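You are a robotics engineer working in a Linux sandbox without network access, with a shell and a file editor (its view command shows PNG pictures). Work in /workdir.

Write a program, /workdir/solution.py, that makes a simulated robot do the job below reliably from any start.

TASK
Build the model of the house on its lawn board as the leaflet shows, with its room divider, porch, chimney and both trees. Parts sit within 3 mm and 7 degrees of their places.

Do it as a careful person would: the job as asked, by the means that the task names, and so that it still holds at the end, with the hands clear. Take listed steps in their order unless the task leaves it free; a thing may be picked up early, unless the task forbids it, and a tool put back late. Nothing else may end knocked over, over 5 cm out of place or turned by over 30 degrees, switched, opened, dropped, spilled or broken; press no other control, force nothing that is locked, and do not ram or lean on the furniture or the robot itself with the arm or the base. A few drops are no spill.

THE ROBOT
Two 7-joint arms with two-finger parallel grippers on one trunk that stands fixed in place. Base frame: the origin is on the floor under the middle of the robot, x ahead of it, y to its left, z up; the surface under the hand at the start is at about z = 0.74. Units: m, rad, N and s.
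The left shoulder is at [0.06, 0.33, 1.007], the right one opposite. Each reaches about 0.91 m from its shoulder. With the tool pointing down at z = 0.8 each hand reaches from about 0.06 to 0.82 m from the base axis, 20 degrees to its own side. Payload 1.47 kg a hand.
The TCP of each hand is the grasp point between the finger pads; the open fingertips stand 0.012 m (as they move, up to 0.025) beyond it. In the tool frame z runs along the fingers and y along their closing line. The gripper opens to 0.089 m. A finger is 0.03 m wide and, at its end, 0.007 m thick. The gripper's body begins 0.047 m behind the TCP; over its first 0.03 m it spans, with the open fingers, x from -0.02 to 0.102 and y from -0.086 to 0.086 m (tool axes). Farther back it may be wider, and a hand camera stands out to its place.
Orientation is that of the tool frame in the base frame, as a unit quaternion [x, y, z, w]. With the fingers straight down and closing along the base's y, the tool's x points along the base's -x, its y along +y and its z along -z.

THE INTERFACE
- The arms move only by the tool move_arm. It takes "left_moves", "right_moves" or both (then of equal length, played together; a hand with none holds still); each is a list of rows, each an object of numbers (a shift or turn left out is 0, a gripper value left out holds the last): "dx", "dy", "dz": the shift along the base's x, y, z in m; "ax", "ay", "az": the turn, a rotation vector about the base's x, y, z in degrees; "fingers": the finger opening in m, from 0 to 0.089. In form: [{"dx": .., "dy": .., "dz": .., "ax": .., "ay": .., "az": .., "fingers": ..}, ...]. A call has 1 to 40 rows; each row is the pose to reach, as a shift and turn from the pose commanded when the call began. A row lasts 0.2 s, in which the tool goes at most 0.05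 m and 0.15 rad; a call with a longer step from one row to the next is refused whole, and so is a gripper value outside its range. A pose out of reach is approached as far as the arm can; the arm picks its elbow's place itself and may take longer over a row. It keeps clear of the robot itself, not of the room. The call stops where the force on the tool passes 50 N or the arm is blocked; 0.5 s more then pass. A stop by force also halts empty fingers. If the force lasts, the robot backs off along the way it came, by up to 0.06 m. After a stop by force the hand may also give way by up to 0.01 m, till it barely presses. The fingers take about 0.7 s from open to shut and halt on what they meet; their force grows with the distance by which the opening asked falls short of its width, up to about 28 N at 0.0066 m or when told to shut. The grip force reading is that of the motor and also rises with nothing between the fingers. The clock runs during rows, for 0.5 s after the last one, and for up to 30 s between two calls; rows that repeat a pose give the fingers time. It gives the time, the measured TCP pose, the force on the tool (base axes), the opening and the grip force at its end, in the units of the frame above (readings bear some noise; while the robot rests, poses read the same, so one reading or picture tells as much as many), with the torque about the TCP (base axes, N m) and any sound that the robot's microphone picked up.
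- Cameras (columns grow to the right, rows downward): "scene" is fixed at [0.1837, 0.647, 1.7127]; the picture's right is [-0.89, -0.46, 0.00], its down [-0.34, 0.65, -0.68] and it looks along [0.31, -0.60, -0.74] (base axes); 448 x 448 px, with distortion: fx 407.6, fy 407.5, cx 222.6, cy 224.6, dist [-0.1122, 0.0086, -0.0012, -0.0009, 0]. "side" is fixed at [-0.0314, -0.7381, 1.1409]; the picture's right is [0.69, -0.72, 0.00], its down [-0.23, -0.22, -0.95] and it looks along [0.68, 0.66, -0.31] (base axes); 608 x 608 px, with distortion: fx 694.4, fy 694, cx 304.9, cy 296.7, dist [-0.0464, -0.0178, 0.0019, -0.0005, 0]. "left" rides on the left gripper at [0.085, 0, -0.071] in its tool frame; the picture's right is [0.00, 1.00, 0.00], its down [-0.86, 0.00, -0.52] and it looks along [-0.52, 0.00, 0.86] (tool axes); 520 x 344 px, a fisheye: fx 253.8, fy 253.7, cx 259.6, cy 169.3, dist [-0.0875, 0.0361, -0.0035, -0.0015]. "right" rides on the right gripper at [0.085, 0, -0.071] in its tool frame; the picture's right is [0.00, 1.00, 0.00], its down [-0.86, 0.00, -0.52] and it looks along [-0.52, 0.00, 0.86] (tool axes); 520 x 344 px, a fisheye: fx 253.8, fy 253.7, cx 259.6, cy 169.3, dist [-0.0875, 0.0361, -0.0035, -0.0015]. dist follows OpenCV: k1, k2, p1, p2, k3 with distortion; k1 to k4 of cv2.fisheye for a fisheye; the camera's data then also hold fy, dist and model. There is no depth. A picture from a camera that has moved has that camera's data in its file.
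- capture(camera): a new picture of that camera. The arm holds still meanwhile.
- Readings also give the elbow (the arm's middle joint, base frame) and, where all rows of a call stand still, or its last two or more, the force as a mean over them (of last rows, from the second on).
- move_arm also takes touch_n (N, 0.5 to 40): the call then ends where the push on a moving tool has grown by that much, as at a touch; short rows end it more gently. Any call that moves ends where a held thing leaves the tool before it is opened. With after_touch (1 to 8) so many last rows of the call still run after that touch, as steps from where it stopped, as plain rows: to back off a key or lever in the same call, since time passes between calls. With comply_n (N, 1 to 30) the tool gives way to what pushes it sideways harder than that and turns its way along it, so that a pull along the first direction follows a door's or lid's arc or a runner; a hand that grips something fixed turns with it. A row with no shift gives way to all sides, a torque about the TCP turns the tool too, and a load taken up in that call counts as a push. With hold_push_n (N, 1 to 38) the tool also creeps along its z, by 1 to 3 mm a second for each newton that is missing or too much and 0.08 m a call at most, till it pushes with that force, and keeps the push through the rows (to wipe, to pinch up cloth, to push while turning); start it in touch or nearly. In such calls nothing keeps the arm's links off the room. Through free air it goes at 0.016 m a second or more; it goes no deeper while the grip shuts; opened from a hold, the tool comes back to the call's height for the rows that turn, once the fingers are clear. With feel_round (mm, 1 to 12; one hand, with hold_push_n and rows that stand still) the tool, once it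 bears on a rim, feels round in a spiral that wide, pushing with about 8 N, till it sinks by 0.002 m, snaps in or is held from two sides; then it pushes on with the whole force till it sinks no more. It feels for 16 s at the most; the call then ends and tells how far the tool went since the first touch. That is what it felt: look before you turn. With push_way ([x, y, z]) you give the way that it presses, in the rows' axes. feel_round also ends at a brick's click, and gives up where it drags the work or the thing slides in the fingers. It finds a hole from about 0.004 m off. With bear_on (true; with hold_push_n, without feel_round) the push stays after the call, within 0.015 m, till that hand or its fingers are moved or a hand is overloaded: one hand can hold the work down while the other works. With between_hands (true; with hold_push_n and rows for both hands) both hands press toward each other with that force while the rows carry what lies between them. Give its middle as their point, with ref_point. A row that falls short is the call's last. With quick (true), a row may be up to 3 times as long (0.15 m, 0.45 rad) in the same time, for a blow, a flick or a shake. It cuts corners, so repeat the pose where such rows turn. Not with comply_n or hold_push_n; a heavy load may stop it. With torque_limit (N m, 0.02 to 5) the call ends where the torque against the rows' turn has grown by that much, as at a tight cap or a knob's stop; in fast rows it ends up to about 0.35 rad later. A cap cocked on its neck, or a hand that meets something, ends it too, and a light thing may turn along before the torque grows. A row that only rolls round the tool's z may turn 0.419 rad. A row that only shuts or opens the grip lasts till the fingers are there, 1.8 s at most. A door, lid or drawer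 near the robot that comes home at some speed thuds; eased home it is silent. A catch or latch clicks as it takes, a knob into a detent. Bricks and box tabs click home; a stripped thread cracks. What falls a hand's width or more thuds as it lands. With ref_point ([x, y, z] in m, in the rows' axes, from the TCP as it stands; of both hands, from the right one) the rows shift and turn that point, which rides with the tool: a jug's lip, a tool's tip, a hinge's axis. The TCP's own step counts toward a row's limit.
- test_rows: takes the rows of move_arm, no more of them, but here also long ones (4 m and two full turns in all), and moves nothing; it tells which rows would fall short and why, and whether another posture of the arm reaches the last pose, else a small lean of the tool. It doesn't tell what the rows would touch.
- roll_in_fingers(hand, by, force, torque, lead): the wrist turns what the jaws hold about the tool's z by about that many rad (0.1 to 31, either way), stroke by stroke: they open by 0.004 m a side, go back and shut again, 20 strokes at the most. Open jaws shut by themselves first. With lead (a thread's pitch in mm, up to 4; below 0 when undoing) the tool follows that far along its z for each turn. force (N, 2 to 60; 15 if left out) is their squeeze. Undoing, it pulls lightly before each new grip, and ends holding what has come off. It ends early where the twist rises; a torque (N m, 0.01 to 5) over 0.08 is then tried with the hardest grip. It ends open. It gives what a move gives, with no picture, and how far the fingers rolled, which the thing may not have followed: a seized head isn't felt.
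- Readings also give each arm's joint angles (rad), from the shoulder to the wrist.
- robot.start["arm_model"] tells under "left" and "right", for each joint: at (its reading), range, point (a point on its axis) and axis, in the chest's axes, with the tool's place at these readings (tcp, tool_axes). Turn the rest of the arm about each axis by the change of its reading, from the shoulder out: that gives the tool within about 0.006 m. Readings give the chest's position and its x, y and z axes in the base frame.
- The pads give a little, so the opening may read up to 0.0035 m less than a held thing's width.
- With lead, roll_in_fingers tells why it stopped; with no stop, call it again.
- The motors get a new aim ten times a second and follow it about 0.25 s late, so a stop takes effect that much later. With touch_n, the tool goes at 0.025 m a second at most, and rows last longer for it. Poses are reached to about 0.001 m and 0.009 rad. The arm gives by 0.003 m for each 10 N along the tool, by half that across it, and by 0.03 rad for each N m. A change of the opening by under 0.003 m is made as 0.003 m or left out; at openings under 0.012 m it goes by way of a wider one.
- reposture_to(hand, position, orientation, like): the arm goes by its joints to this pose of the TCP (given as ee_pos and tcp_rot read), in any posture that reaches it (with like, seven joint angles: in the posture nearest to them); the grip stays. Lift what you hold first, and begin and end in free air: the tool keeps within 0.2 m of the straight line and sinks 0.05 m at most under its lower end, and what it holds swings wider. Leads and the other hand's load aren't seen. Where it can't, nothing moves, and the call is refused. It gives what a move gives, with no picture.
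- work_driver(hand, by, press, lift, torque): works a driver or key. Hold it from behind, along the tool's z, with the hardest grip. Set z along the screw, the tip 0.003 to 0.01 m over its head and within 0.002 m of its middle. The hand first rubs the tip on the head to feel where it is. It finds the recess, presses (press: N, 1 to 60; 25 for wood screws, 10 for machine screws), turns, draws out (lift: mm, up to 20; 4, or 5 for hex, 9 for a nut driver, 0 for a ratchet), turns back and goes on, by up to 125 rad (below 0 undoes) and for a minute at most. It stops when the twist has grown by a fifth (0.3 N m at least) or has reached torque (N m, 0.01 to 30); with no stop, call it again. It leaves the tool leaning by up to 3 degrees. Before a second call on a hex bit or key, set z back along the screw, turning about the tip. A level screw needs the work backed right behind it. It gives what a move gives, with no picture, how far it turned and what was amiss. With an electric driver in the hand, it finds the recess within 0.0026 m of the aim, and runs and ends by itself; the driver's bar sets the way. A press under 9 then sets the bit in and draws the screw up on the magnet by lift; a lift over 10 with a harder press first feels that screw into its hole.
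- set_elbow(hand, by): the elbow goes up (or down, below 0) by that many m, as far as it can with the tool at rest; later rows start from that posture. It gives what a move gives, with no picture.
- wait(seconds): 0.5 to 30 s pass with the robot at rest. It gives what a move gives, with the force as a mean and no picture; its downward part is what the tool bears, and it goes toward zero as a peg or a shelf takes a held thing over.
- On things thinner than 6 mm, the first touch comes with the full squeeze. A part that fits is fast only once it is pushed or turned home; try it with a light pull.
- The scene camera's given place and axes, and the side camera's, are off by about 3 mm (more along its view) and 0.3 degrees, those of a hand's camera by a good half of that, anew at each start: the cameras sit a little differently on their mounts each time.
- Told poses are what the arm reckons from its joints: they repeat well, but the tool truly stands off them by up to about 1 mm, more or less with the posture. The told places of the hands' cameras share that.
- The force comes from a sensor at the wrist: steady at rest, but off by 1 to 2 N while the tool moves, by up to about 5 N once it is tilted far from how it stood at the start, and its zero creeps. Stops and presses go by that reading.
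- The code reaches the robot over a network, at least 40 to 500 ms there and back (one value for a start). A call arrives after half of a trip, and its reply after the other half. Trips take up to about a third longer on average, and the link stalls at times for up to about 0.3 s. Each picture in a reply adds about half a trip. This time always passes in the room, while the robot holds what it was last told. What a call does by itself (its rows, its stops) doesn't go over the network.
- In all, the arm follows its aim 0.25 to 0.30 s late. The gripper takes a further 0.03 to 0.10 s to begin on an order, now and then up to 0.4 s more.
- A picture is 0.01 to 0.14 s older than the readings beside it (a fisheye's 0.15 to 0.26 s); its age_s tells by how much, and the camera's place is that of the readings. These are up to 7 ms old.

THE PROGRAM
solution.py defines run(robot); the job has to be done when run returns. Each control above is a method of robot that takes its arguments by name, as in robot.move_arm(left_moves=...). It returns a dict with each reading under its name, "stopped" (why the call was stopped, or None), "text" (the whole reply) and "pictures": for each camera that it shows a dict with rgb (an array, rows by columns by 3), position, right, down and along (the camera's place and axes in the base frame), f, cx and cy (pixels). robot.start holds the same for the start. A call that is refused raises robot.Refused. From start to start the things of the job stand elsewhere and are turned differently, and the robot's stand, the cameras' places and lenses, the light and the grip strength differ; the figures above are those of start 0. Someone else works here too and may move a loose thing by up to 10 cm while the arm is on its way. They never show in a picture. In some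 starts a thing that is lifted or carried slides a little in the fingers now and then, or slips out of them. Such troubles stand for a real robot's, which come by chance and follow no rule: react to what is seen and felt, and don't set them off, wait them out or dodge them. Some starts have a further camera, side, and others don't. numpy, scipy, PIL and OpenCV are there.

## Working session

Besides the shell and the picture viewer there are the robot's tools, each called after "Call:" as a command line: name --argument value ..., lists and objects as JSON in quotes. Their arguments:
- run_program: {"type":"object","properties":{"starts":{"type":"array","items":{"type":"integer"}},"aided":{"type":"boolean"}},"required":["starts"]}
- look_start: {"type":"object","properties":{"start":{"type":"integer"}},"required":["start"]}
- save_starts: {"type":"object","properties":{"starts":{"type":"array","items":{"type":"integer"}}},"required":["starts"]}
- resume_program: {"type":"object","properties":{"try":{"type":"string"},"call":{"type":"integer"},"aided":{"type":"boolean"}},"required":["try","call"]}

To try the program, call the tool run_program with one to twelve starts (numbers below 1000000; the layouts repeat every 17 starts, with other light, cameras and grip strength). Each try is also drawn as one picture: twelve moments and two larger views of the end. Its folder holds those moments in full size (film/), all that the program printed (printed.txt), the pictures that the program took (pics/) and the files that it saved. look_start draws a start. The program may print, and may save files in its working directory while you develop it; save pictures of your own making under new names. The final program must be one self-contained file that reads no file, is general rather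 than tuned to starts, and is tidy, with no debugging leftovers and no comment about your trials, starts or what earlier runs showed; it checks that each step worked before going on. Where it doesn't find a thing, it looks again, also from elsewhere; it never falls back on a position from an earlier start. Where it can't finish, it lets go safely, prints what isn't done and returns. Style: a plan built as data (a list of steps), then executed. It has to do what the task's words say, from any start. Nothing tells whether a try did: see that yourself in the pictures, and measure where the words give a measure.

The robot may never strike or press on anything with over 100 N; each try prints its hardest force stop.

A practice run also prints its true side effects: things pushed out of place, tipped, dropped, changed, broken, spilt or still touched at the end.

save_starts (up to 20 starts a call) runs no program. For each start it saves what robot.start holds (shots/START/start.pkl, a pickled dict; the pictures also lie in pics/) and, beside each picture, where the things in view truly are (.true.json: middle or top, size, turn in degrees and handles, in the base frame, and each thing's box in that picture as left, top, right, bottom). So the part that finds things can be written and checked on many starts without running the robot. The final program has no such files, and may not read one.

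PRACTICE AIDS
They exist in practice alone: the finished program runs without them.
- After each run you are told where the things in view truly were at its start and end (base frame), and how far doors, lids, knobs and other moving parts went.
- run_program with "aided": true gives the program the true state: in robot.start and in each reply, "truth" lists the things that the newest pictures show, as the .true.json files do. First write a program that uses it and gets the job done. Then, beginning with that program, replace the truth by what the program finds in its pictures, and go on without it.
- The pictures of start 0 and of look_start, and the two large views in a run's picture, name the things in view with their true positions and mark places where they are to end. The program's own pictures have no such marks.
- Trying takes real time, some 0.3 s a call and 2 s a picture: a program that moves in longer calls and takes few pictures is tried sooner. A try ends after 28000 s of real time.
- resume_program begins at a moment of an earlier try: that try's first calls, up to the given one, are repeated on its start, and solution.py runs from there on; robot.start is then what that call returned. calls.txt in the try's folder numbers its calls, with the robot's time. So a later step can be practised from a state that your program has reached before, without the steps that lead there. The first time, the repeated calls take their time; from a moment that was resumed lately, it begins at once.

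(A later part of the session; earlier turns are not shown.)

```bash
cd /workdir; cat src/4_arms.py src/5_scene.py
```

```text
# ---------------------------------------------------------------------------- the arms

DOWN = np.diag([-1.0, 1.0, -1.0])
WIDE_OPEN = 0.089
HAND_LENGTH, WRIST_OFFSET, ARM_LENGTH = 0.247, 0.076, 0.649
RESTING = np.array([0.3, 0.5])      # where an idle hand waits: ahead, and out to its side


class Arm:
    """The joints of one arm, and the poses that it can reach."""

    def __init__(self, start, side):
        model = start["arm_model"][side]
        chest = pose(start["chest position"], np.transpose(start["chest axes"]))
        self.zero = np.array(model["at"])
        self.limits = np.transpose(model["range"]) + [[0.2], [-0.2]]
        self.limits[0, [3, 5]] = 0.55, 0.3      # the elbow and the wrist stay a little bent
        self.points = apply(chest, np.array(model["point"]))
        self.axes = unit(np.array(model["axis"]) @ chest[:3, :3].T)
        self.tool = chest @ pose(model["tcp"], np.transpose(model["tool_axes"]))
        self.shoulder, self.outward = self.points[0], np.sign(self.points[0, 1])

    def stretch(self, tools):
        """How far the arm must be stretched for these poses of the tool; at 1 it is straight, or meets the idle one."""
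        along = tools[..., :3, 2]
        wrist = tools[..., :3, 3] - HAND_LENGTH * along
        height = np.sum((self.shoulder - wrist) * along, axis=-1)
        aside = np.linalg.norm(self.shoulder - wrist - height[..., None] * along, axis=-1)
        room = np.linalg.norm([wrist[..., :2], tools[..., :2, 3]] - RESTING * [1, -self.outward], axis=-1).min(axis=0)
        return np.maximum(np.hypot(height, aside - WRIST_OFFSET) / ARM_LENGTH, 1 + 5 * (0.31 - room))

    def roll(self, tools):
        """Roughly the angle of the last joint: zero when the camera is on the far side of the hand."""
        outward = tools[..., :3, 3] - HAND_LENGTH * tools[..., :3, 2] - self.shoulder
        sideways = np.cross(Z, outward)
        return np.arctan2(np.sum(tools[..., :3, 0] * sideways, axis=-1), -np.sum(tools[..., :3, 1] * sideways, axis=-1))

    def forward(self, joints):
        frame, points, axes = np.eye(4), [], []
        for point, axis, rotation in zip(self.points, self.axes, turn(self.axes * (joints - self.zero)[:, None])):
            points.append(apply(frame, point))
            axes.append(frame[:3, :3] @ axis)
            frame = frame @ pose(point - rotation @ point, rotation)
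        return frame @ self.tool, np.array(points), np.array(axes)

    def follow(self, path, joints):
        """The joint angles at the end of a path, with the elbow kept as it is; None if it is out of reach."""
        for goal in path:
            for _ in range(25):
                tool, points, axes = self.forward(joints)
                error = np.r_[goal[:3, 3] - tool[:3, 3], 0.3 * turn_vector(goal[:3, :3] @ tool[:3, :3].T)]
                if np.linalg.norm(error) < MM:
                    break
                slopes = np.vstack([np.cross(axes, tool[:3, 3] - points).T, 0.3 * axes.T]) * (np.arange(7) != 2)
                step = slopes.T @ np.linalg.solve(slopes @ slopes.T + 1e-4 * np.eye(6), error)
                joints = np.clip(joints + step * min(1, 0.4 / np.abs(step).max()), *self.limits)
            else:
                return None
        return joints

    def posture(self, goal):
        """Joint angles with the elbow up that reach a pose, or None."""
        outward = goal[:3, 3] - HAND_LENGTH * goal[:3, 2] - self.shoulder
        heading, mirror = np.arctan2(outward[1], outward[0]), self.axes[0, 2]
        return self.follow([goal], np.array([heading * mirror, 0.4, 0, 1.5, 0, 1.2, -self.roll(goal) * mirror]))


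class Hand:
    """Moves one gripper and knows where it is."""

    def __init__(self, robot, side):
        self.robot, self.side, self.arm = robot, side, Arm(robot.start, side)
        self.outward, self.tool = self.arm.outward, Thing("tool", None)
        self.read(robot.start)
        self.mount = inverse(self.frame) @ View(robot.start["pictures"][side], np.eye(4)).frame
        self.correction, self.grey, self.pinch = np.eye(4), np.full(3, 140.0), None

    @property
    def frame(self):
        return self.tool.frame

    def read(self, reply):
        rotation = Rotation.from_quat(reply[f"{self.side}_tcp_rot"]).as_matrix()
        self.tool.frame = pose(reply[f"{self.side}_ee_pos"], rotation)
        self.width, self.joints = reply[f"{self.side}_grip_width"], np.array(reply[f"{self.side}_joint angles"])

    def rows(self, path, **extra):
        rows, twist = [], np.zeros(3)
        for frame in path:
            shift = frame[:3, 3] - self.frame[:3, 3]
            short = np.degrees(turn_vector(frame[:3, :3] @ self.frame[:3, :3].T))
            twist = min(short, short - 360 * unit(short), key=lambda way: np.linalg.norm(way - twist))
            rows.append(dict(zip(("dx", "dy", "dz", "ax", "ay", "az"), np.r_[shift, twist].tolist()), **extra))
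        return {f"{self.side}_moves": rows}

    def order(self, control, **arguments):
        try:
            reply = getattr(self.robot, control)(**arguments)
        except self.robot.Refused as refusal:
            raise Trouble(f"the {self.side} arm refused: {refusal}")
        if control != "test_rows":
            self.read(reply)
        return reply

    def can_follow(self, path):
        return "short" not in self.order("test_rows", **self.rows(path))["text"]

    def move(self, *corners, step=0.035, touch=None, **extra):
        """Goes through these poses in straight lines; tells whether it got there without a touch."""
        path = trace([self.frame, *corners], step) + [corners[-1]]
        for part in np.array_split(path, (len(path) + 19) // 20):
            reply = self.order("move_arm", **self.rows(part, **extra), **({"touch_n": touch} if touch else {}))
            if reply["stopped"] and touch and "as much as was asked" in reply["stopped"]:
                return False
            if reply["stopped"]:
                raise Trouble(reply["stopped"].split(";")[0])
            if "out of reach" in reply["text"]:
                back = 0.015 * unit((self.arm.shoulder - self.frame[:3, 3]) * [1, 1, 0]) + 0.01 * Z
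                self.order("move_arm", **self.rows([shifted(self.frame, back)] * 2), touch_n=5)
                raise Trouble(f"the {self.side} hand can't reach that far")
        if not touch and gap(self.frame, corners[-1])[0] > 0.003:       # the arm had given way to a push before
            self.order("move_arm", **self.rows(trace([self.frame, corners[-1]], 0.01)))
        return True

    def shift(self, way, **options):
        return self.move(shifted(self.frame, way), **options)

    def approach(self, goal):
        """Goes gently to a pose that is close to the table or the work."""
        if not self.move(goal, step=0.005, touch=5):
            if gap(self.frame, goal)[0] > 0.004:
                raise Trouble("the fingers met something")
            self.shift(1.5 * MM * Z)

    def hover(self, height):
        """Feels for the surface that should be this far under the fingertips, and goes to that height over it."""
        start = self.frame
        missed = self.shift(-(height + 0.003) * Z, step=1.5 * MM, touch=3)
        self.move(start if missed else shifted(self.frame, height * Z))

    def rub(self, way, force):
        """Moves along a way while pressing down, and lifts off."""
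        path = trace([self.frame, shifted(self.frame, way)], 0.005)
        self.order("move_arm", **self.rows([self.frame] * 3 + path + path[-1:]), hold_push_n=force, push_way=[0, 0, -1])
        with suppress(Trouble):     # to the robot, what both fingertips have pressed on counts as held
            self.shift(0.015 * Z, step=0.005)

    def grip(self, opening):
        self.order("move_arm", **self.rows([self.frame] * 2, fingers=float(opening)))

    def reposture(self, goal, joints):
        self.order("reposture_to", hand=self.side, position=goal[:3, 3].tolist(), like=joints.tolist(),
                   orientation=Rotation.from_matrix(goal[:3, :3]).as_quat().tolist())

    def outline(self):
        """The fingers and the rest of the gripper as things."""
        opening = round(self.width, 3)
        return [Thing("fingers", finger_shape(opening), self.frame), Thing("body", gripper_shade(opening), self.frame)]

    def look(self):
        view = View(self.robot.capture(camera=self.side)["pictures"][self.side], self.correction)
        self.tool.frame = view.frame @ inverse(self.mount @ self.correction)
        view.grey = self.grey
        return view

    def calibrate(self, views):
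        """Finds how the camera really sits, from where the open fingers appear in its pictures."""
        errors = []
        for view in views:
            told = view.frame
            fingers = Thing("fingers", finger_shape(round(self.width, 4)), told @ inverse(self.mount))
            others, view.grippers = view.grippers, []
            fit([Freedom([view], 3, 0.15, pivot=view.origin), Freedom([fingers], 0.01, 0.01)], [view], [],
                reaches=(10, 6, 4, 2, 2))
            error, view.frame, view.grippers = inverse(told) @ view.frame, told, others
            errors.append(np.r_[error[:3, 3], turn_vector(error[:3, :3])])
        error = np.median(errors, axis=0)
        self.correction, self.grey = pose(error[:3], turn(error[3:])), np.median([view.grey for view in views], axis=0)
        for view in views:
            view.frame = view.frame @ self.correction


# ---------------------------------------------------------------------------- the table

LEVEL = np.array([1, 1, 0.3]), np.array([0.15, 0.15, 1])      # how freely a resting thing shifts and turns
# How a part may slide in the fingers: down and across (mm), and round their closing line (degrees).
SLIDES = [(down, across, angle) for down in range(-9, 11) for across in (0, -4, 4) for angle in range(-6, 7, 2)
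          if (down >= 0 and not across) or (angle % 4 == 0 and not (across and down % 3))]
# How it may lean in a socket, or roll in the fingers if it is round: degrees about its own axes.
LEANS = [size * about(Z, heading) @ X for size in (3, 6, 9, 13) for heading in range(0, 360, 45)]


class Scene:
    """What is believed to be on the table, kept up to date from pictures."""

    def __init__(self):
        self.table, self.area = 0.74, None      # its height, and the corners of where things may be laid
        self.bounds = np.array([(0.2, -0.7), (0.95, 0.7)])      # and of where they are looked for
        self.stands = {name: Thing(name, SHAPES[name]) for name in ("board", "rack", "holder")}
        self.parts = [Thing(name, SHAPES[name], place, self.stands[stand])
                      for stand, stock in STOCK.items() for name, place in stock]
        self.parts += [Thing(name, SHAPES[name]) for name in ("roof", "canopy", "maple", "fir")]
        self.everything = [*self.stands.values(), *self.parts]

    @property
    def known(self):
        return [thing for thing in self.everything if (thing.base or thing).local is not None]

    @property
    def loose(self):
        """The things that rest on the table by themselves, found or not."""
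        return [thing for thing in self.everything if thing.base is None]

    @property
    def strays(self):
        """The parts that have been seen outside any socket."""
        return [part for part in self.parts if part.base is None and part.local is not None]

    def group(self, root):
        return [root, *(part for part in self.parts if part.base is root)]

    def cloud(self, without=()):
        return np.vstack([apply(thing.frame, thing.shape.cloud) for thing in self.known if thing not in without])

    def around(self, part):
        """The other things that may be under a part or beside it."""
        return [thing for thing in self.known if thing is not part
                and np.linalg.norm((thing.middle - part.middle)[:2]) < thing.shape.radius + part.shape.radius]

    def settle(self, part, without=()):
        """Lets the model of a part sink, and tip by a few degrees, until it rests on what is under it."""
        for _ in range(3):
            points = apply(part.frame, part.shape.facing(-part.frame[2, :3]))
            centre, heights = apply(part.frame, part.shape.centre), points[:, 2] - self.table
            for thing in set(self.around(part)) - set(without):
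                downward = np.tile(-thing.frame[2, :3], (len(points), 1))
                reach = thing.shape.cast(apply(inverse(thing.frame), points + 0.006 * Z), downward)[0]
                heights = np.minimum(heights, reach - 0.006)
            levers = np.c_[np.cross(points - centre, Z)[:, :2], np.ones(len(points))]
            change = linprog(Z, -levers, heights, bounds=[(-0.08, 0.08), (-0.08, 0.08), (-1, 1)]).x
            part.frame = shifted(turned(part.frame, turn(change * [1, 1, 0]), centre), change * Z)

    def dropped(self, part, frame):
        """Where a part would come to rest from some pose."""
        model = Thing(part.name, part.shape, frame)
        for _ in range(3):
            self.settle(model, [part])
        return model.frame

    def is_propped(self, part):
        """Whether the model of a part touches two things, so that it may be leaning."""
        points = apply(part.frame, part.shape.cloud)
        gaps = [thing.shape.depth(apply(inverse(thing.frame), points)).min() for thing in self.around(part)]
        return np.sum(np.abs([points[:, 2].min() - self.table, *gaps]) < 4.5 * MM) > 1

    def is_socketed(self, part):
        """Whether the model of a part has its foot in a slot or a hole."""
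        foot = apply(part.frame, part.shape.hull[part.shape.hull[:, 2] < MM] * [0.7, 0.3, 0])
        for stand in set(self.around(part)) & set(self.stands.values()):
            points = apply(inverse(stand.frame), foot)
            colours = stand.shape.cast(points + 0.02 * Z, np.tile(-Z, (len(points), 1)))[1]
            if part.frame[2, 2] > 0.9 and -0.012 < points[:, 2].min() < -0.003 and COLOUR_NAMES.index("hole") in colours:
                return True
        return False

    def is_likely(self, root):
        """Whether the model of a loose thing lies as it could: steadily, and not within others but for a socket."""
        if root not in self.parts or self.is_socketed(root):
            return True
        points = apply(root.frame, root.shape.points[:300])
        sunk = sum(np.mean(thing.shape.depth(apply(inverse(thing.frame), points)) < -2 * MM) for thing in self.around(root))
        return sunk < 0.1 and (max(map(root.nearness, root.attitudes())) > 0.97 or self.is_propped(root))

    def measure(self, root, views):
        """Fits a loose thing to the pictures, at rest if they allow it; gives the edge points found and sought."""
        group = self.group(root)
        if root.name in self.stands:
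            root.frame = upright(root.frame)
            return sum(fit([Freedom(group, 4 * LEVEL[0], [1, 1, 3] * LEVEL[1])], views, self.known).values())
        counts = fit([Freedom(group, [4, 4, 2], 3)], views, self.known)[root]
        if self.is_socketed(root):
            return counts
        free, needed = root.frame, 0.9 if self.is_propped(root) else 0.7 * (counts[0] > 0.65 * counts[1])
        self.settle(root)
        at_rest = fit([Freedom(group, [4, 4, 0.4], [0.2, 0.2, 3])], views, self.known, reaches=(5, 3, 2, 2))[root]
        if at_rest[0] >= needed * counts[0]:
            return at_rest
        root.frame = free
        return counts

    def weigh(self, root, views):
        """Measures a loose thing; gives how much speaks for it being there, and the share of its edges found."""
        found, sought = self.measure(root, views)
        edges, colours = found / max(sought, 1), colour_match(self.group(root), views, self.known)[0]
        if sought < 12 or edges < 0.5 or colours < (0.2 if edges > 0.8 or found > 500 else 0.45):
            return 0, 0
        return found * edges ** 3 * colours * root.odds(root.middle) * (1 if self.is_likely(root) else 0.3), edges

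    @staticmethod
    def slips(part, pivot):
        """Other poses that a held or standing part may have taken, and how much speaks against each."""
        is_held = part.base.name == "tool"
        for lean in LEANS if part.name in ROUND or not is_held else ():
            yield turned(part.frame, about(part.frame[:3, :3] @ lean, 1), pivot), 8 + 0.7 * np.linalg.norm(lean)
        for rise in () if is_held else (2, 4, 6, 8):
            yield shifted(part.frame, rise * MM * Z), 8 + 0.7 * rise
        tool = part.base.frame
        down = unit(-tool[2, :3] * [1, 0, 1])
        for fall, across, angle in SLIDES if is_held else ():
            slid = shifted(turned(part.grasped, about(Y, angle), apply(inverse(tool), pivot)),
                           (fall * down + across * np.cross(Y, down)) * MM)
            yield tool @ slid, max(0.2 * fall, -0.8 * fall) + 2.5 * abs(across) + (1.2 if fall > 2 else 2.5) * abs(angle)

    def track(self, part, base, views, settled=False, levels=()):
        """Fits a part that is held or stands in a socket, with the stand under it; gives the share of edges found.

        A settled part keeps its pose unless another fits clearly better.  Levels are heights at which it may rest.
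        """
        if part.base.name == "tool":
            tool, tilt = part.base.frame, 1.5 if part.name in ROUND else 0.5
            spreads, axes, pivot = ([1, 0.3, 1], [tilt, 1.2, tilt]), tool[:3, :3], apply(tool, 0.012 * Z)
        else:
            spreads, axes, pivot = (1, 2), part.frame[:3, :3], part.frame[:3, 3]
        tight, usual = (Freedom([part], *np.multiply(scale, spreads), axes, pivot) for scale in (0.1, 1))
        others = [Freedom([view], 1.5, 0.3, pivot=view.origin) for view in views[1:]]
        if base:
            others.append(Freedom([each for each in self.group(base) if each is not part], 2 * LEVEL[0], LEVEL[1]))
        sought = fit([tight, *others], views, self.known, reaches=(6, 4, 2, 2))[part][1]
        margin = 5 + 0.1 * sought if settled else 4

        def worth(trial):
            part.frame, doubt = trial
            rests = any(abs(part.frame[2, 3] - level) < 1.4 * MM for level in levels)
            return support(part, views, self.known) - doubt + rests * (margin + 10)

        slips = [(frame, margin + doubt) for frame, doubt in self.slips(part, pivot) if sought > 15]
        part.frame, jumped = max([(part.frame, 0), *slips], key=worth)
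        freedom = usual if jumped or not settled else tight
        found, sought = fit([freedom], views, self.known, reaches=(3, 2, 2))[part]
        return (found + 3) / (sought + 5)

    def confirm(self, part, views, settled=False):
        """Measures a part that should stand in a socket, if it can be seen; forgets its place if it isn't there."""
        if colour_match([part], views, self.known)[1] > 120:
            if self.track(part, part.base, views, settled) < 0.5 or see_through(part, views, self.known) > 0.3:
                part.lose()

    def candidates(self, root, search):
        """Poses in which a loose thing would explain colours that nothing else in the pictures does."""
        def guesses(rotations, heights):
            return search.guesses(np.array([root.resting(rotation, self.table + height * MM)
                                            for rotation in rotations for height in heights]))

        if root.name in self.stands:
            return search.improve(guesses([np.eye(3)], [0]), (12, 12, 0), (0, 0, 12))[:2]
        level = search.improve(guesses(root.attitudes(), (0, 0, 10, 20, 20)), (12, 12, 0), (0, 0, 12))
        askew = guesses([*root.attitudes() * 20, *Rotation.random(100, search.random).as_matrix()], (0, 10, 20, 40, 60, 80))
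        return [*level[:6], *search.improve(level, (6, 6, 6), (10, 10, 10))[:2],
                *search.improve(askew, (10, 10, 10), (20, 20, 20), rounds=12)[:3],
                *([] if root.last is None else [root.last])]

    def locate(self, root, views):
        """Finds a loose thing in these pictures, first of all where it was seen last."""
        results, search = [(0, 0, root.local)], None

        def consider(frames, trust=1):
            for root.frame in frames:
                worth, share = self.weigh(root, views)
                if worth > 0:
                    results.append((trust * worth, share, root.frame))
            return max(results, key=lambda result: result[0])

        worth, share, frame = consider([] if root.local is None else [root.local])
        for enough in (0.6, 0.5) if root.name in self.stands else (0.78, 0.85, 0.8):
            if share >= enough:
                break
            root.frame = np.eye(4)
            search = search or Search(self.group(root), views, self.known, self.bounds)
            worth, share, frame = consider(self.candidates(root, search))
        flips = [turned(np.eye(4), about(X, 180), root.shape.middle + rise * MM * Z) for rise in (0, FOOT / 2)]
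        if worth and root.name == "canopy":     # it looks the same either way up
            frame = frame @ flips[0] if frame[2, 2] < 0 else frame
        elif worth and root.name not in (*self.stands, *ROUND[1:]) and frame[2, 2] < 0.9 + 0.2 * (len(results) > 2):
            worth, share, frame = consider(frame @ flips, 1 if search else 0.7)
        root.local = frame
        if worth and root.name == "roof":
            self.turn_roof(root, views)
        return worth > 0

    def turn_roof(self, roof, views):
        """Turns the model of the roof so that its chimney hole is on the dark patch."""
        votes = 0
        for view, side in itertools.product(views, (1, -1)):
            points = np.array([(end * (50 + x), side * (28 + y), RIDGE + 5.6 - PITCH * (28 + y))
                               for end in (side, -side) for x in (-4, 0, 4) for y in (-4, 0, 4)])
            points = apply(roof.frame, points * MM)
            if visible(view, points, self.known).all():
                hole, slates = np.split(np.log(view.colours(view.project(points)[None])[0] + 6), 2)
                votes += side * (min(abs(hole.mean() - slates.mean()), 0.6) - 0.15)
        if votes < -0.2:
            roof.frame = roof.frame @ socket(0, 0, 180, 0)

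    def chart(self, views):
        """Notes where things may be laid: among those that are there, and to their sides if the table is bare there."""
        footprint = self.cloud()[:, :2]
        self.area = np.array([footprint.min(axis=0), footprint.max(axis=0)])
        near, far = self.area[:, 0]
        self.bounds = np.array([(self.front_edge(views) + 0.006, self.area[0, 1] - 0.25),
                                (max(far, self.stands["board"].middle[0] + 0.18), self.area[1, 1] + 0.25)])
        for end, more in ((0, -0.14), (1, 0.14)):
            strip = np.array([(x, self.area[end, 1] + share * more, self.table)
                              for x in np.linspace(near, (near + far) / 2, 8) for share in (0.3, 0.6, 1)])
            bare = [(view.likeness(view.colours(view.project(strip)[None])[0], np.array(TABLE_COLOUR)) > 0.5)
                    & visible(view, strip, self.known) for view in views]
            self.area[end, 1] += more * (np.any(bare, axis=0).mean() > 0.9)

    def front_edge(self, views):
        """Where the table ends: at the strongest change of brightness on the near side of the things."""
        xs = self.area[0, 0] - np.arange(0, 0.15, 0.003)
        grid = np.array([[(x, y, self.table) for y in np.linspace(-0.3, 0.3, 40)] for x in xs])
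        changes = []
        for view in views:
            shown = view.shows(view.project(grid))
            brightness = np.log(view.colours(view.project(grid)).mean(axis=-1) + 6)
            changes.append(np.sum((brightness[:-2] - brightness[2:]) * (shown[:-2] & shown[2:]), axis=1))
        return xs[1 + np.abs(np.sum(changes, axis=0)).argmax()]

    def review(self, view):
        """Notices loose things that someone has moved, and finds them again if they are in view."""
        for root in self.loose:
            if root.local is not None:
                share, size = colour_match(self.group(root), [view], self.known)
                if share < 0.55 and size > 300:
                    self.locate(root, [view])
```

```bash
cd /workdir; cat src/6_planner.py
```

```text
# ---------------------------------------------------------------------------- planning

FLYING_HEIGHT = 0.26    # over the table, where an arm may change its posture
STAND_OFF = 0.045       # from a grasp, where the hand takes its last look
PUSHING_HEIGHTS = (0.5, 6, 12, 19, 21, 30, 45, 60, 80)      # of the fingertips over the table, in mm

# Where a pinched point may lie on the pads (aside of their middle, short of their tips; mm), and at what cost.
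ON_POINT = {(0, 12): 0, (0, 7): 0.6, (5, 7): 0.8, (5, 4.5): 1.6, (10, 3.5): 2.5, (12.5, 2.5): 3.5}
ON_RIM = {(0, 12): 0, (0, 7): 0.3, (0, 4): 0.6, (0, 1): 1, (0, -2): 1.6, (0, -5): 2.5}
ON_SHEET = {(0, 7): 0, (0, 3): 0.3, (0, 1.5): 0.8, (7, 1.5): 1.3, (12, 1.5): 2}


@dataclass(eq=False)
class Pinch:
    """A way to hold a part, in its own frame and in millimetres."""
    across: float           # its width between the pads
    points: list            # the middles between the pads
    pads: dict
    sweep: int = 50         # degrees by which the hand may lean either way round the closing line
    closing: tuple = (0, 1, 0)
    side: tuple = (0, 0, 1)     # from where the hand comes
    snug: tuple = (0, 0, 0)     # a last step of the open fingers, up against a shoulder of the part

    @property
    def width(self):
        return self.across * MM

    @property
    def opening(self):
        return min(self.width + (0.014 if self.across > 30 else 0.011), WIDE_OPEN)

    @cached_property
    def grasps(self):
        """Poses of the tool in the part's frame, and how much worse each holds it than the best."""
        axes = np.array([np.cross(self.closing, self.side), self.closing, self.side]).T
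        pads = {(way * aside, depth): cost for (aside, depth), cost in self.pads.items() for way in (1, -1)}
        holds, costs = [], []
        for point, angle, (aside, depth), flip in itertools.product(
                self.points, range(-self.sweep, self.sweep + 1, 10), pads, (0, 180)):
            rotation = axes @ about(Y, angle) @ about(Z, flip) @ DOWN
            pad = np.array([aside * MM, 0, finger_reach(self.width) - depth * MM])
            holds.append(pose(np.array(point) * MM - rotation @ pad, rotation))
            costs.append(pads[aside, depth] + (np.hypot(*point[:2]) / 50) ** 2)
        return np.array(holds), np.array(costs)


def by_rim(xs, z, across=8, sweep=50):
    return Pinch(across, [(x, 0, z) for x in xs], ON_RIM, sweep)


def by_height(xs, height, sweep=0, pads=ON_SHEET):
    return Pinch(height, [(x, 0, height / 2) for x in xs], pads, sweep, (0, 0, 1), (0, 1, 0))


def by_eave(side):
    down = unit(np.array([0, side, -PITCH]))
    return Pinch(4.7, [(x, 56 * side, 14.65) for x in (0, -35, 35)], ON_RIM, 30, tuple(np.cross(X, down)), tuple(down))


# The first pinch of a part suits its seat; the others are for picking it up where that one can't.
LONG_WALL = by_rim((0, -28, 28, -56, 56), 65), by_rim((-62, 62), 62, sweep=100)
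BY_TRUNK = Pinch(8, [(0, 0, 9)], ON_POINT, 130)
PINCHES = {
    "divider": [by_rim((0, -28, 28), 58), by_rim((-33, 33), 55, sweep=100), by_height((0, -18, 18), 68)],
    "door": [by_rim((0,), 41, sweep=90), Pinch(24, [(0, 0, 41), (0, 0, 30), (0, 0, 18)], ON_SHEET, 100, (1, 0, 0)),
             by_height((0,), 52, 90)],
    "doorway wall": [*LONG_WALL, by_height((-43, 43), 75)],
    "window wall": [*LONG_WALL, by_height((0, -25, 25, -45, 45), 75)],
    "gable": [Pinch(8, [(0, 0, 95), (-28, 0, 80), (28, 0, 80)], ON_RIM), by_rim((-43, 43), 68, sweep=100),
              Pinch(80, [(0, 0, -10.5)], {(0, 3): 0, (0, 1.5): 0.5}, 0, (1, 0, 0), (0, 1, 0), (0, 0, 5.5))],
    "column": [Pinch(10, [(0, 0, 44)], ON_POINT, 100), Pinch(10, [(0, 0, 12), (0, 0, 28)], ON_POINT, 130),
               by_height((0,), 64, 0, {(0, 3.5): 0, (7, 3.5): 0.5, (12, 3.5): 1})],
    "canopy": [Pinch(80, [(0, 0, 5)], ON_SHEET), Pinch(46, [(0, y, 5) for y in (0, -20, 20)], ON_SHEET, 100, (1, 0, 0)),
               Pinch(80, [(-11, 0, 5), (11, 0, 5)], ON_SHEET, 100),
               Pinch(10, [(11, y, 5) for y in (0, -28, 28)], ON_RIM, 100, (0, 0, 1), (1, 0, 0))],
    "roof": [by_rim((0, -25, 25, -50, 50), 57, 9.6), by_eave(1), by_eave(-1)],
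    "chimney": [Pinch(22, [(0, 0, 133)], ON_POINT, 100),
                Pinch(17.7, [(0, 0, z) for z in (105, 70, 35, 12)], ON_POINT, 130)],
    "maple": [Pinch(38, [(0, 0, 45)], ON_POINT, 100), BY_TRUNK],
    "fir": [Pinch(34, [(0, 0, 31)], ON_POINT, 100), Pinch(27, [(0, 0, 48)], ON_POINT, 100), BY_TRUNK],
}


def backed(tool, distance):
    return shifted(tool, -distance * tool[:3, 2])


class Envelope:
    """The room that the gripper needs at some opening, and to shut from there to some width."""

    def __init__(self, opening, fingers=1.5 * MM, body=4 * MM, width=None):
        self.boxes = gripper_boxes(opening)
        self.boxes += np.where(np.arange(len(self.boxes)) < 4, fingers, body)[:, None, None] * [[-1], [1]]
        self.boxes[:2, 1, 2] = finger_reach(width) + 0.5 * MM if width else self.boxes[:2, 1, 2]
        corners = np.vstack([list(itertools.product(*box.T)) for box in self.boxes])
        self.corners = corners[ConvexHull(corners).vertices]

    @property
    def cloud(self):
        return np.vstack([np.mgrid[tuple(slice(a, b, 1j * (2 + (b - a) // 0.012)) for a, b in box.T)].reshape(3, -1).T
                          for box in self.boxes])

    def extent(self, tools, axis):
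        """The corners' coordinates along an axis of the base."""
        return tools[..., axis, :3] @ self.corners.T + tools[..., axis, 3:]

    def hits(self, tool, cloud):
        points = within(self.corners, tool, cloud, 0)
        return any(np.all((points > low) & (points < high), axis=1).any() for low, high in self.boxes)


@dataclass
class Transfer:
    """A way for one hand to move a part."""
    hand: Hand
    pinch: Pinch
    start: np.ndarray       # the part's pose before
    goal: np.ndarray        # and after
    hold: np.ndarray        # the tool's pose in the part's frame
    joints: np.ndarray      # the posture in which the hand arrives over the part
    descent: list           # the tool's poses from there to its stand-off
    route: list             # and from over the start to over the goal


class Planner:
    """Chooses hands, grasps and paths that keep clear of what is in the scene."""

    def __init__(self, scene, hands):
        self.scene, self.hands, self.tried = scene, hands, []

    def ascent(self, hand, tool):
        """Poses from this one up to the flying height, drawing in as far as the arm needs to."""
        path, top = [tool], self.scene.table + FLYING_HEIGHT
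        limit = max(0.96, hand.arm.stretch(tool))
        while path[-1][2, 3] < top - MM:
            tool = shifted(tool, Z * min(0.04, top - tool[2, 3]))
            while hand.arm.stretch(tool) > limit:
                tool = shifted(tool, 0.005 * unit((hand.arm.shoulder - tool[:3, 3]) * [1, 1, 0]))
            path.append(tool)
        return path

    def strain(self, tools, envelope, farthest):
        """How awkward poses of the tool are for each hand; infinite where they can't be had."""
        tilt = np.degrees(np.arccos(np.clip(-tools[..., 2, 2], -1, 1)))
        heights = envelope.extent(tools, 2) - self.scene.table
        room = np.all((heights > 0) & (envelope.extent(tools, 0) < farthest + 0.15 * heights), axis=-1)
        costs = []
        for hand in self.hands:
            stretch = hand.arm.stretch(tools)
            cost = (tilt / 35) ** 2 + (np.maximum(stretch - 0.9, 0) / 0.05) ** 2 + 0.5 * stretch \
                + np.maximum(np.abs(hand.arm.roll(tools)) - 2.3, 0) * 2
            costs.append(np.where(room & (stretch < 0.985), cost, np.inf))
        return np.array(costs)

    def options(self, part, pinch, frames):
        """The part's poses that look like these, the tool's poses for each grasp of them, and their strain."""
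        alike = (np.asarray(frames)[:, None] @ part.symmetries()).reshape(-1, 4, 4)
        tools = alike @ pinch.grasps[0][:, None]
        board = self.scene.stands["board"]
        farthest = np.maximum((alike[:, 0, :3] @ part.shape.hull.T + alike[:, 0, 3:]).max(axis=1, keepdims=True),
                              apply(board.frame, board.shape.hull)[:, 0].max()) + 0.055
        return alike, tools, self.strain(tools, Envelope(pinch.opening, 0.5 * MM, width=pinch.width), farthest)

    def effort(self, part, frame):
        """The least strain with which a part can be held at some pose."""
        pinch = PINCHES[part.name][0]
        return np.min(self.options(part, pinch, [frame])[2].min(axis=(0, 2)) + pinch.grasps[1])

    def transfers(self, part, starts, goals, ignoring=(), hands=None, besides=()):
        """Ways to move a part from one of some poses to one of some others, the easiest first."""
        if not len(starts) or not len(goals):
            return
        if np.array_equal(starts[0], part.frame) and part.is_under(set(self.scene.strays) - {part, *ignoring}):
            return
        cloud = self.scene.cloud(without=(part, *ignoring))
        for pinch in PINCHES[part.name]:
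            yield from self.transfers_by(pinch, hands or self.hands, part, starts, goals, np.vstack([cloud, *besides]), cloud)

    def transfers_by(self, pinch, hands, part, starts, goals, *clouds):
        holds, penalties = pinch.grasps
        penalties = np.array([penalties + sum(0.2 + 0.5 * (np.abs(holds - hold)[:, 2].max(axis=1) < 0.003)
                                              for *whose, hold in self.tried if whose == [part, hand])
                              + (0 if hand in hands else np.inf) for hand in self.hands])
        shut, spread = Envelope(pinch.width + 1.5 * MM, 0, 2 * MM), Envelope(pinch.opening, width=pinch.width)
        frames, tools, costs = zip(*(self.options(part, pinch, each) for each in (starts, goals)))
        totals = costs[0].min(axis=2) + costs[1].min(axis=2) + penalties

        @lru_cache(maxsize=None)
        def is_free(end, grasp, index):
            tool = tools[end][grasp, index]
            return not any(spread.hits(each, clouds[end]) for each in (
                tool, backed(tool, STAND_OFF / 2), backed(tool, STAND_OFF), shifted(tool, 0.02 * Z), shifted(tool, 0.05 * Z)))

        routes = 0
        while totals.min() < np.inf and routes < 25:
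            side, grasp = np.unravel_index(totals.argmin(), totals.shape)
            hand, (first, second) = self.hands[side], (cost[side, grasp] for cost in costs)
            rolls = [hand.arm.roll(each[grasp]) for each in tools]
            pairs = first[:, None] + second + 0.15 * np.abs(rolls[0][:, None] - rolls[1])
            i, j = np.unravel_index(pairs.argmin(), pairs.shape)
            pick, place = tools[0][grasp, i], tools[1][grasp, j]
            if shut.hits(holds[grasp], part.shape.cloud):
                first[:] = np.inf
            elif not is_free(0, grasp, i):
                first[i] = np.inf
            elif not is_free(1, grasp, j) or hand.arm.posture(place) is None:
                second[j] = np.inf
            elif not (arrival := self.arrival(hand, pick, spread, clouds[0])):
                first[i] = np.inf
            else:
                second[j], routes = np.inf, routes + 1
                route = self.route(hand, part.shape, holds[grasp], pick, place, arrival[0], pinch.opening, clouds[1])
                if route:
                    start = frames[0][i - i % len(part.symmetries())]
                    hold = inverse(start) @ pick
                    yield Transfer(hand, pinch, start, place @ inverse(hold), hold, *arrival[1:], route)
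            totals[side, grasp] = first.min() + second.min() + penalties[side, grasp]

    def can_lift(self, part, frame, ignoring=()):
        return any(self.transfers(part, [frame], [shifted(frame, 0.2 * Z - 0.1 * X)], ignoring))

    def detours(self, part, spots, ignoring=(), onward=None):
        """Ways to lay a part on one of some spots; with onward, on one from which that finds a way."""
        for first in range(0, len(spots) * self.can_lift(part, part.frame, ignoring), 12):
            goals = spots[first:first + 12]
            if onward:
                goals = [plan.start for plan in itertools.islice(onward(goals, ignoring), 3)]
            yield from self.transfers(part, [part.frame], goals, ignoring)

    def meetings(self, part, giver):
        """Poses in which one hand may hold a part out to the other."""
        point = max(0.48, self.scene.area[0, 0] + 0.07), 0, self.scene.table + 0.21
        flips = (0,) if len(part.symmetries()) > 1 else (0, 180)
        for heading, tilt, flip in itertools.product((0, 25, -25), (45, 62), flips):
            meeting = pose(rotation=about(Z, heading) @ about(X, tilt * giver.outward) @ about(Z, flip))
            yield shifted(meeting, point - apply(meeting, part.shape.middle))

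    def takeover(self, part, giver, pinch, meeting, hold, goals, ignoring=(), margin=0.005):
        """A way for the other hand to take a part that is held out on to one of some poses, or None."""
        body = Envelope(pinch.opening, margin, 2 * margin).cloud
        takers = [hand for hand in self.hands if hand is not giver]
        return next(self.transfers(part, [meeting], goals, ignoring, takers, [apply(meeting @ hold, body)]), None)

    def handovers(self, part, starts, goals, ignoring=()):
        """Ways for one hand to hold a part out so that the other can take it on to one of some poses."""
        if part.shape.radius > 0.05 and any(self.can_lift(part, start, ignoring) for start in starts[:3]):
            for giver, meeting in itertools.chain(*zip(*([(hand, each) for each in self.meetings(part, hand)]
                                                         for hand in self.hands))):
                for plan in itertools.islice(self.transfers(part, starts, [meeting], ignoring, [giver]), 4):
                    if self.takeover(part, giver, plan.pinch, plan.goal, plan.hold, goals, ignoring):
                        yield plan

    def stroke(self, point, way, axes, opening, headings, cloud):
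        """A hand, its pose with the fingertips at a point, and its arrival there, for a push along a way; or None."""
        envelope = Envelope(opening)
        for lean, heading, hand in itertools.product((0, 15, 30, 45), headings, self.hands[::1 if point[1] > 0 else -1]):
            tool = pose(rotation=axes @ about(Z, 90) @ about(Y, -lean) @ about(Z, heading) @ DOWN)
            corners = apply(tool, envelope.corners)
            tool = shifted(tool, point - corners[corners[:, 2] < corners[:, 2].min() + MM].mean(axis=0))
            path = [tool, *trace([tool, shifted(tool, way)], 0.01)]
            if hand.arm.stretch(np.array(path)).max() < 0.98 and not any(envelope.hits(each, cloud) for each in path):
                arrival = self.arrival(hand, tool, envelope, self.scene.cloud())
                if arrival and hand.arm.follow(path, arrival[0]) is not None:
                    return hand, tool, arrival

    def room(self, part, frame, cloud):
        """How far a part at some pose is from the points of a cloud that stand up beside it, 5 cm at most."""
        beside = cloud[cloud[:, 2] > apply(frame, part.shape.hull)[:, 2].min() + 3 * MM]
        return part.shape.depth(within(part.shape.hull, frame, beside, 0.05)).min(initial=0.05)

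    def escapes(self, part, cloud):
        """Ways along which a part could slide to where it has more room, the most promising first."""
        low, high = np.sort([*self.scene.area, part.middle[:2]], axis=0)[::2]
        high[0] = min(high[0], max(0.7, part.middle[0]))
        stands = [thing for thing in self.scene.around(part) if thing.name in self.scene.stands]
        ways, found = [stand.frame[:3, :3] @ about(Z, degrees) @ X for degrees in range(0, 360, 45)
                       for stand in stands or [self.scene.stands["board"]]], []
        for way in ways:
            doubt = 0.025 * sum(whose == [part] and way @ old > 0.9 for *whose, old in self.tried)
            for length in np.arange(1, 17) / 100:
                end = part.middle + length * way
                if np.any((end[:2] < low - MM) | (end[:2] > high + MM)):
                    break
                if touches(part.shape, shifted(part.frame, length * way + 3 * MM * Z), cloud, -2.5 * MM):
                    found.append((0.1 + doubt + 0.02 * way[0], 0.04 * way, None))     # a nudge may still free it
                    break
                if length in (0.02, 0.03, 0.05, 0.08, 0.12, 0.16):
                    frame = self.scene.dropped(part, shifted(part.frame, (length - 0.005) * way))
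                    cost = 0.1 * length + 0.2 * max(end[0] - 0.62, 0) - self.room(part, frame, cloud)
                    found.append((cost + doubt, length * way, frame))
        found.sort(key=lambda each: each[0])
        yield from (way for _, way, frame in found[:10] if frame is not None and self.can_lift(part, frame))
        yield from (way for _, way, _ in found)

    def contacts(self, part, way):
        """Where the shut fingertips may start, beside a part or on it, how far short of it, and turned how far."""
        way, centre = unit(way), apply(part.frame, part.shape.centre)
        points = apply(part.frame, part.shape.cloud)
        points = points[np.abs((points - centre) @ np.cross(Z, way)) < 0.015]
        for height, (half, turns) in itertools.product(PUSHING_HEIGHTS, ((0.007, (90, -90)), (0.015, (0, 180)))):
            level = self.scene.table + height * MM
            if np.any(points[:, 2] > level + 4 * MM):
                back = ((points[points[:, 2] > level] - centre) @ way).min() - half - 0.006
                yield np.r_[(centre + back * way)[:2], level], 0.006, turns
        top = apply(part.frame, part.shape.facing(part.frame[2, :3]))
        for aim in (centre + share * part.shape.radius * way for share in (0, 0.3, 0.5)):
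            point = top[np.argmin(np.linalg.norm((top - aim)[:, :2], axis=1) - 0.1 * top[:, 2])]
            for aside in (0 * X, X, -X, Y, -Y):
                yield point + 0.005 * aside, 0, (90, -90, 0, 180)

    def slides(self, part):
        """Ways to slide a part that can't be pinched, the fingertips' run-up (none from above), and their stroke."""
        cloud, axes = self.scene.cloud(without=[part]), self.scene.stands["board"].frame[:3, :3]
        for way in self.escapes(part, cloud):
            bearing = np.degrees(np.arctan2(-way @ axes[:, 0], way @ axes[:, 1]))
            for point, run_up, turns in self.contacts(part, way):
                if stroke := self.stroke(point, way + run_up * unit(way), axes, 0, np.add(turns, bearing), cloud):
                    yield way, run_up, stroke

    def arrival(self, hand, pick, envelope, cloud):
        """The posture at a grasp, that at the flying height over it, and the way down to the stand-off."""
        path = self.ascent(hand, backed(pick, STAND_OFF))
        if len(path) < 3:
            path.append(backed(path[-1], 0.08))
        low = hand.arm.posture(pick)
        high = None if low is None else hand.arm.follow(path, low)
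        if high is not None and not any(envelope.hits(tool, cloud) for tool in path):
            return low, high, path[::-1]

    def route(self, hand, shape, hold, pick, place, joints, opening, cloud):
        """The lowest free way over from one grasp pose to another that the arm can follow, or None."""
        if np.all(np.less(gap(pick, place), (0.015, 12))):
            return [shifted(pick, 0.012 * Z), shifted(place, 0.014 * Z)]
        change = Rotation.from_matrix(place[:3, :3] @ pick[:3, :3].T)
        spin = (2 * np.arctan2(*change.as_quat()[2:]) + np.pi) % (2 * np.pi) - np.pi
        lean = turn_vector(turn(-spin * Z) @ change.as_matrix())
        envelope, inward = Envelope(opening, 0.01, 0.01), unit((hand.arm.shoulder - pick[:3, 3]) * [1, 1, 0])
        for spin, bow in itertools.product((spin, spin - 2 * np.pi * np.sign(spin)), (0, 0.08)):
            count = 2 + int(max(gap(pick, place)[0] / 0.03, (abs(spin) + np.linalg.norm(lean)) / 0.13))
            path = np.array([pose(between(pick, place, share)[:3, 3] + bow * np.sin(np.pi * share) * inward,
                                  turn(share * spin * Z) @ turn(share * lean) @ pick[:3, :3])
                             for share in np.linspace(0, 1, count)])
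            path[:, 2, 3] += 0.03
            if hand.arm.stretch(path).max() > 0.99 or hand.arm.follow(path, joints) is None:
                continue
            for tool in path:
                while envelope.hits(tool, cloud) or touches(shape, tool @ inverse(hold), cloud, 0.015) \
                        or min(envelope.extent(tool, 2).min(), apply(tool @ inverse(hold), shape.hull)[:, 2].min()) \
                        < self.scene.table + 0.015:
                    tool[2, 3] += 0.01
            steps = np.abs(np.arange(count)[:, None] - np.arange(count))
            path[:, 2, 3] = np.max(path[:, 2, 3] - 0.012 * np.maximum(steps - 1, 0), axis=1)
            if hand.arm.stretch(path).max() < 0.99 and hand.arm.follow([*path, place], joints) is not None:
                return list(path)

    def onward(self, hand, part, goal):
        """The way for a part that is in the hand already."""
        hold = inverse(part.local)
        return self.route(hand, part.shape, hold, hand.frame, goal @ hold, hand.joints, hand.width,
                          self.scene.cloud(without=[part]))

    def restings(self, hand, part, spots):
        """Poses on some spots, and ways there, in which a hand can let go of the part that it holds."""
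        goals = (np.array(spots).reshape(-1, 1, 4, 4) @ part.symmetries()).reshape(-1, 4, 4)
        envelope, cloud = Envelope(hand.pinch.opening, 0.5 * MM), self.scene.cloud(without=[part])
        costs = self.strain(goals @ inverse(part.local), envelope, 1)[self.hands.index(hand)]
        for k in np.argsort(costs)[:40]:
            if costs[k] < np.inf and not envelope.hits(goals[k] @ inverse(part.local), cloud):
                if route := self.onward(hand, part, goals[k]):
                    yield goals[k], route

    def spots(self, part, reserved):
        """Free places on the table for a part: first as it lies now, but turned anyhow, and the roomiest first."""
        cell, (low, high) = 0.005, self.scene.area
        taken = np.vstack([self.scene.cloud(without=[part]), *reserved])[:, :2]
        free = np.ones(((high - low) / cell + 1).astype(int), np.uint8)
        cells = ((taken - low) / cell).astype(int)
        free[tuple(cells[np.all((cells >= 0) & (cells < free.shape), axis=1)].T)] = 0
        room = cv2.distanceTransform(free, cv2.DIST_L2, 3) * cell
        grid = np.mgrid[low[0]:high[0]:0.02, low[1]:high[1]:0.02].reshape(2, -1).T
        spots = []
        for attitude in sorted(part.attitudes(), key=part.nearness, reverse=True):
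            found = []
            for degrees in range(0, 360, 30):
                frame = part.resting(about(Z, degrees) @ attitude, self.scene.table)
                outline = apply(frame, part.shape.cloud[::len(part.shape.cloud) // 80])[:, :2]
                places = grid[np.all((grid + outline.min(axis=0) > low) & (grid + outline.max(axis=0) < high), axis=1)]
                cells = ((places[:, None] + outline - low) / cell).astype(int)
                clear = np.minimum(room[cells[..., 0], cells[..., 1]].min(axis=1), 0.05)
                worth = np.minimum(clear, places[:, 0] + outline[:, 0].min() - low[0] + 0.02) \
                    - 0.05 * np.linalg.norm(places - part.middle[:2], axis=1) - 0.2 * np.maximum(places[:, 0] - 0.62, 0)
                found += [(worth[k], shifted(frame, np.r_[places[k], 0]))
                          for k in np.argsort(-worth)[:90:6] if clear[k] > 0.02]
            spots += [frame for _, frame in sorted(found, key=lambda pair: -pair[0])[:96]]
        return spots

    def lookout(self, hand, point):
        """A pose of the tool from which its camera watches a point from the side, and the posture there."""
        for degrees, distance in itertools.product((70, 50, 90), (0.23, 0.27)):
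            rotation = about(Z, -hand.outward * degrees)
            tool = pose(np.r_[point[:2], self.scene.table + 0.235] - distance * rotation[:, 0],
                        rotation @ about(Y, -25) @ DOWN)
            joints = hand.arm.posture(tool)
            if joints is not None:
                yield tool, joints
```

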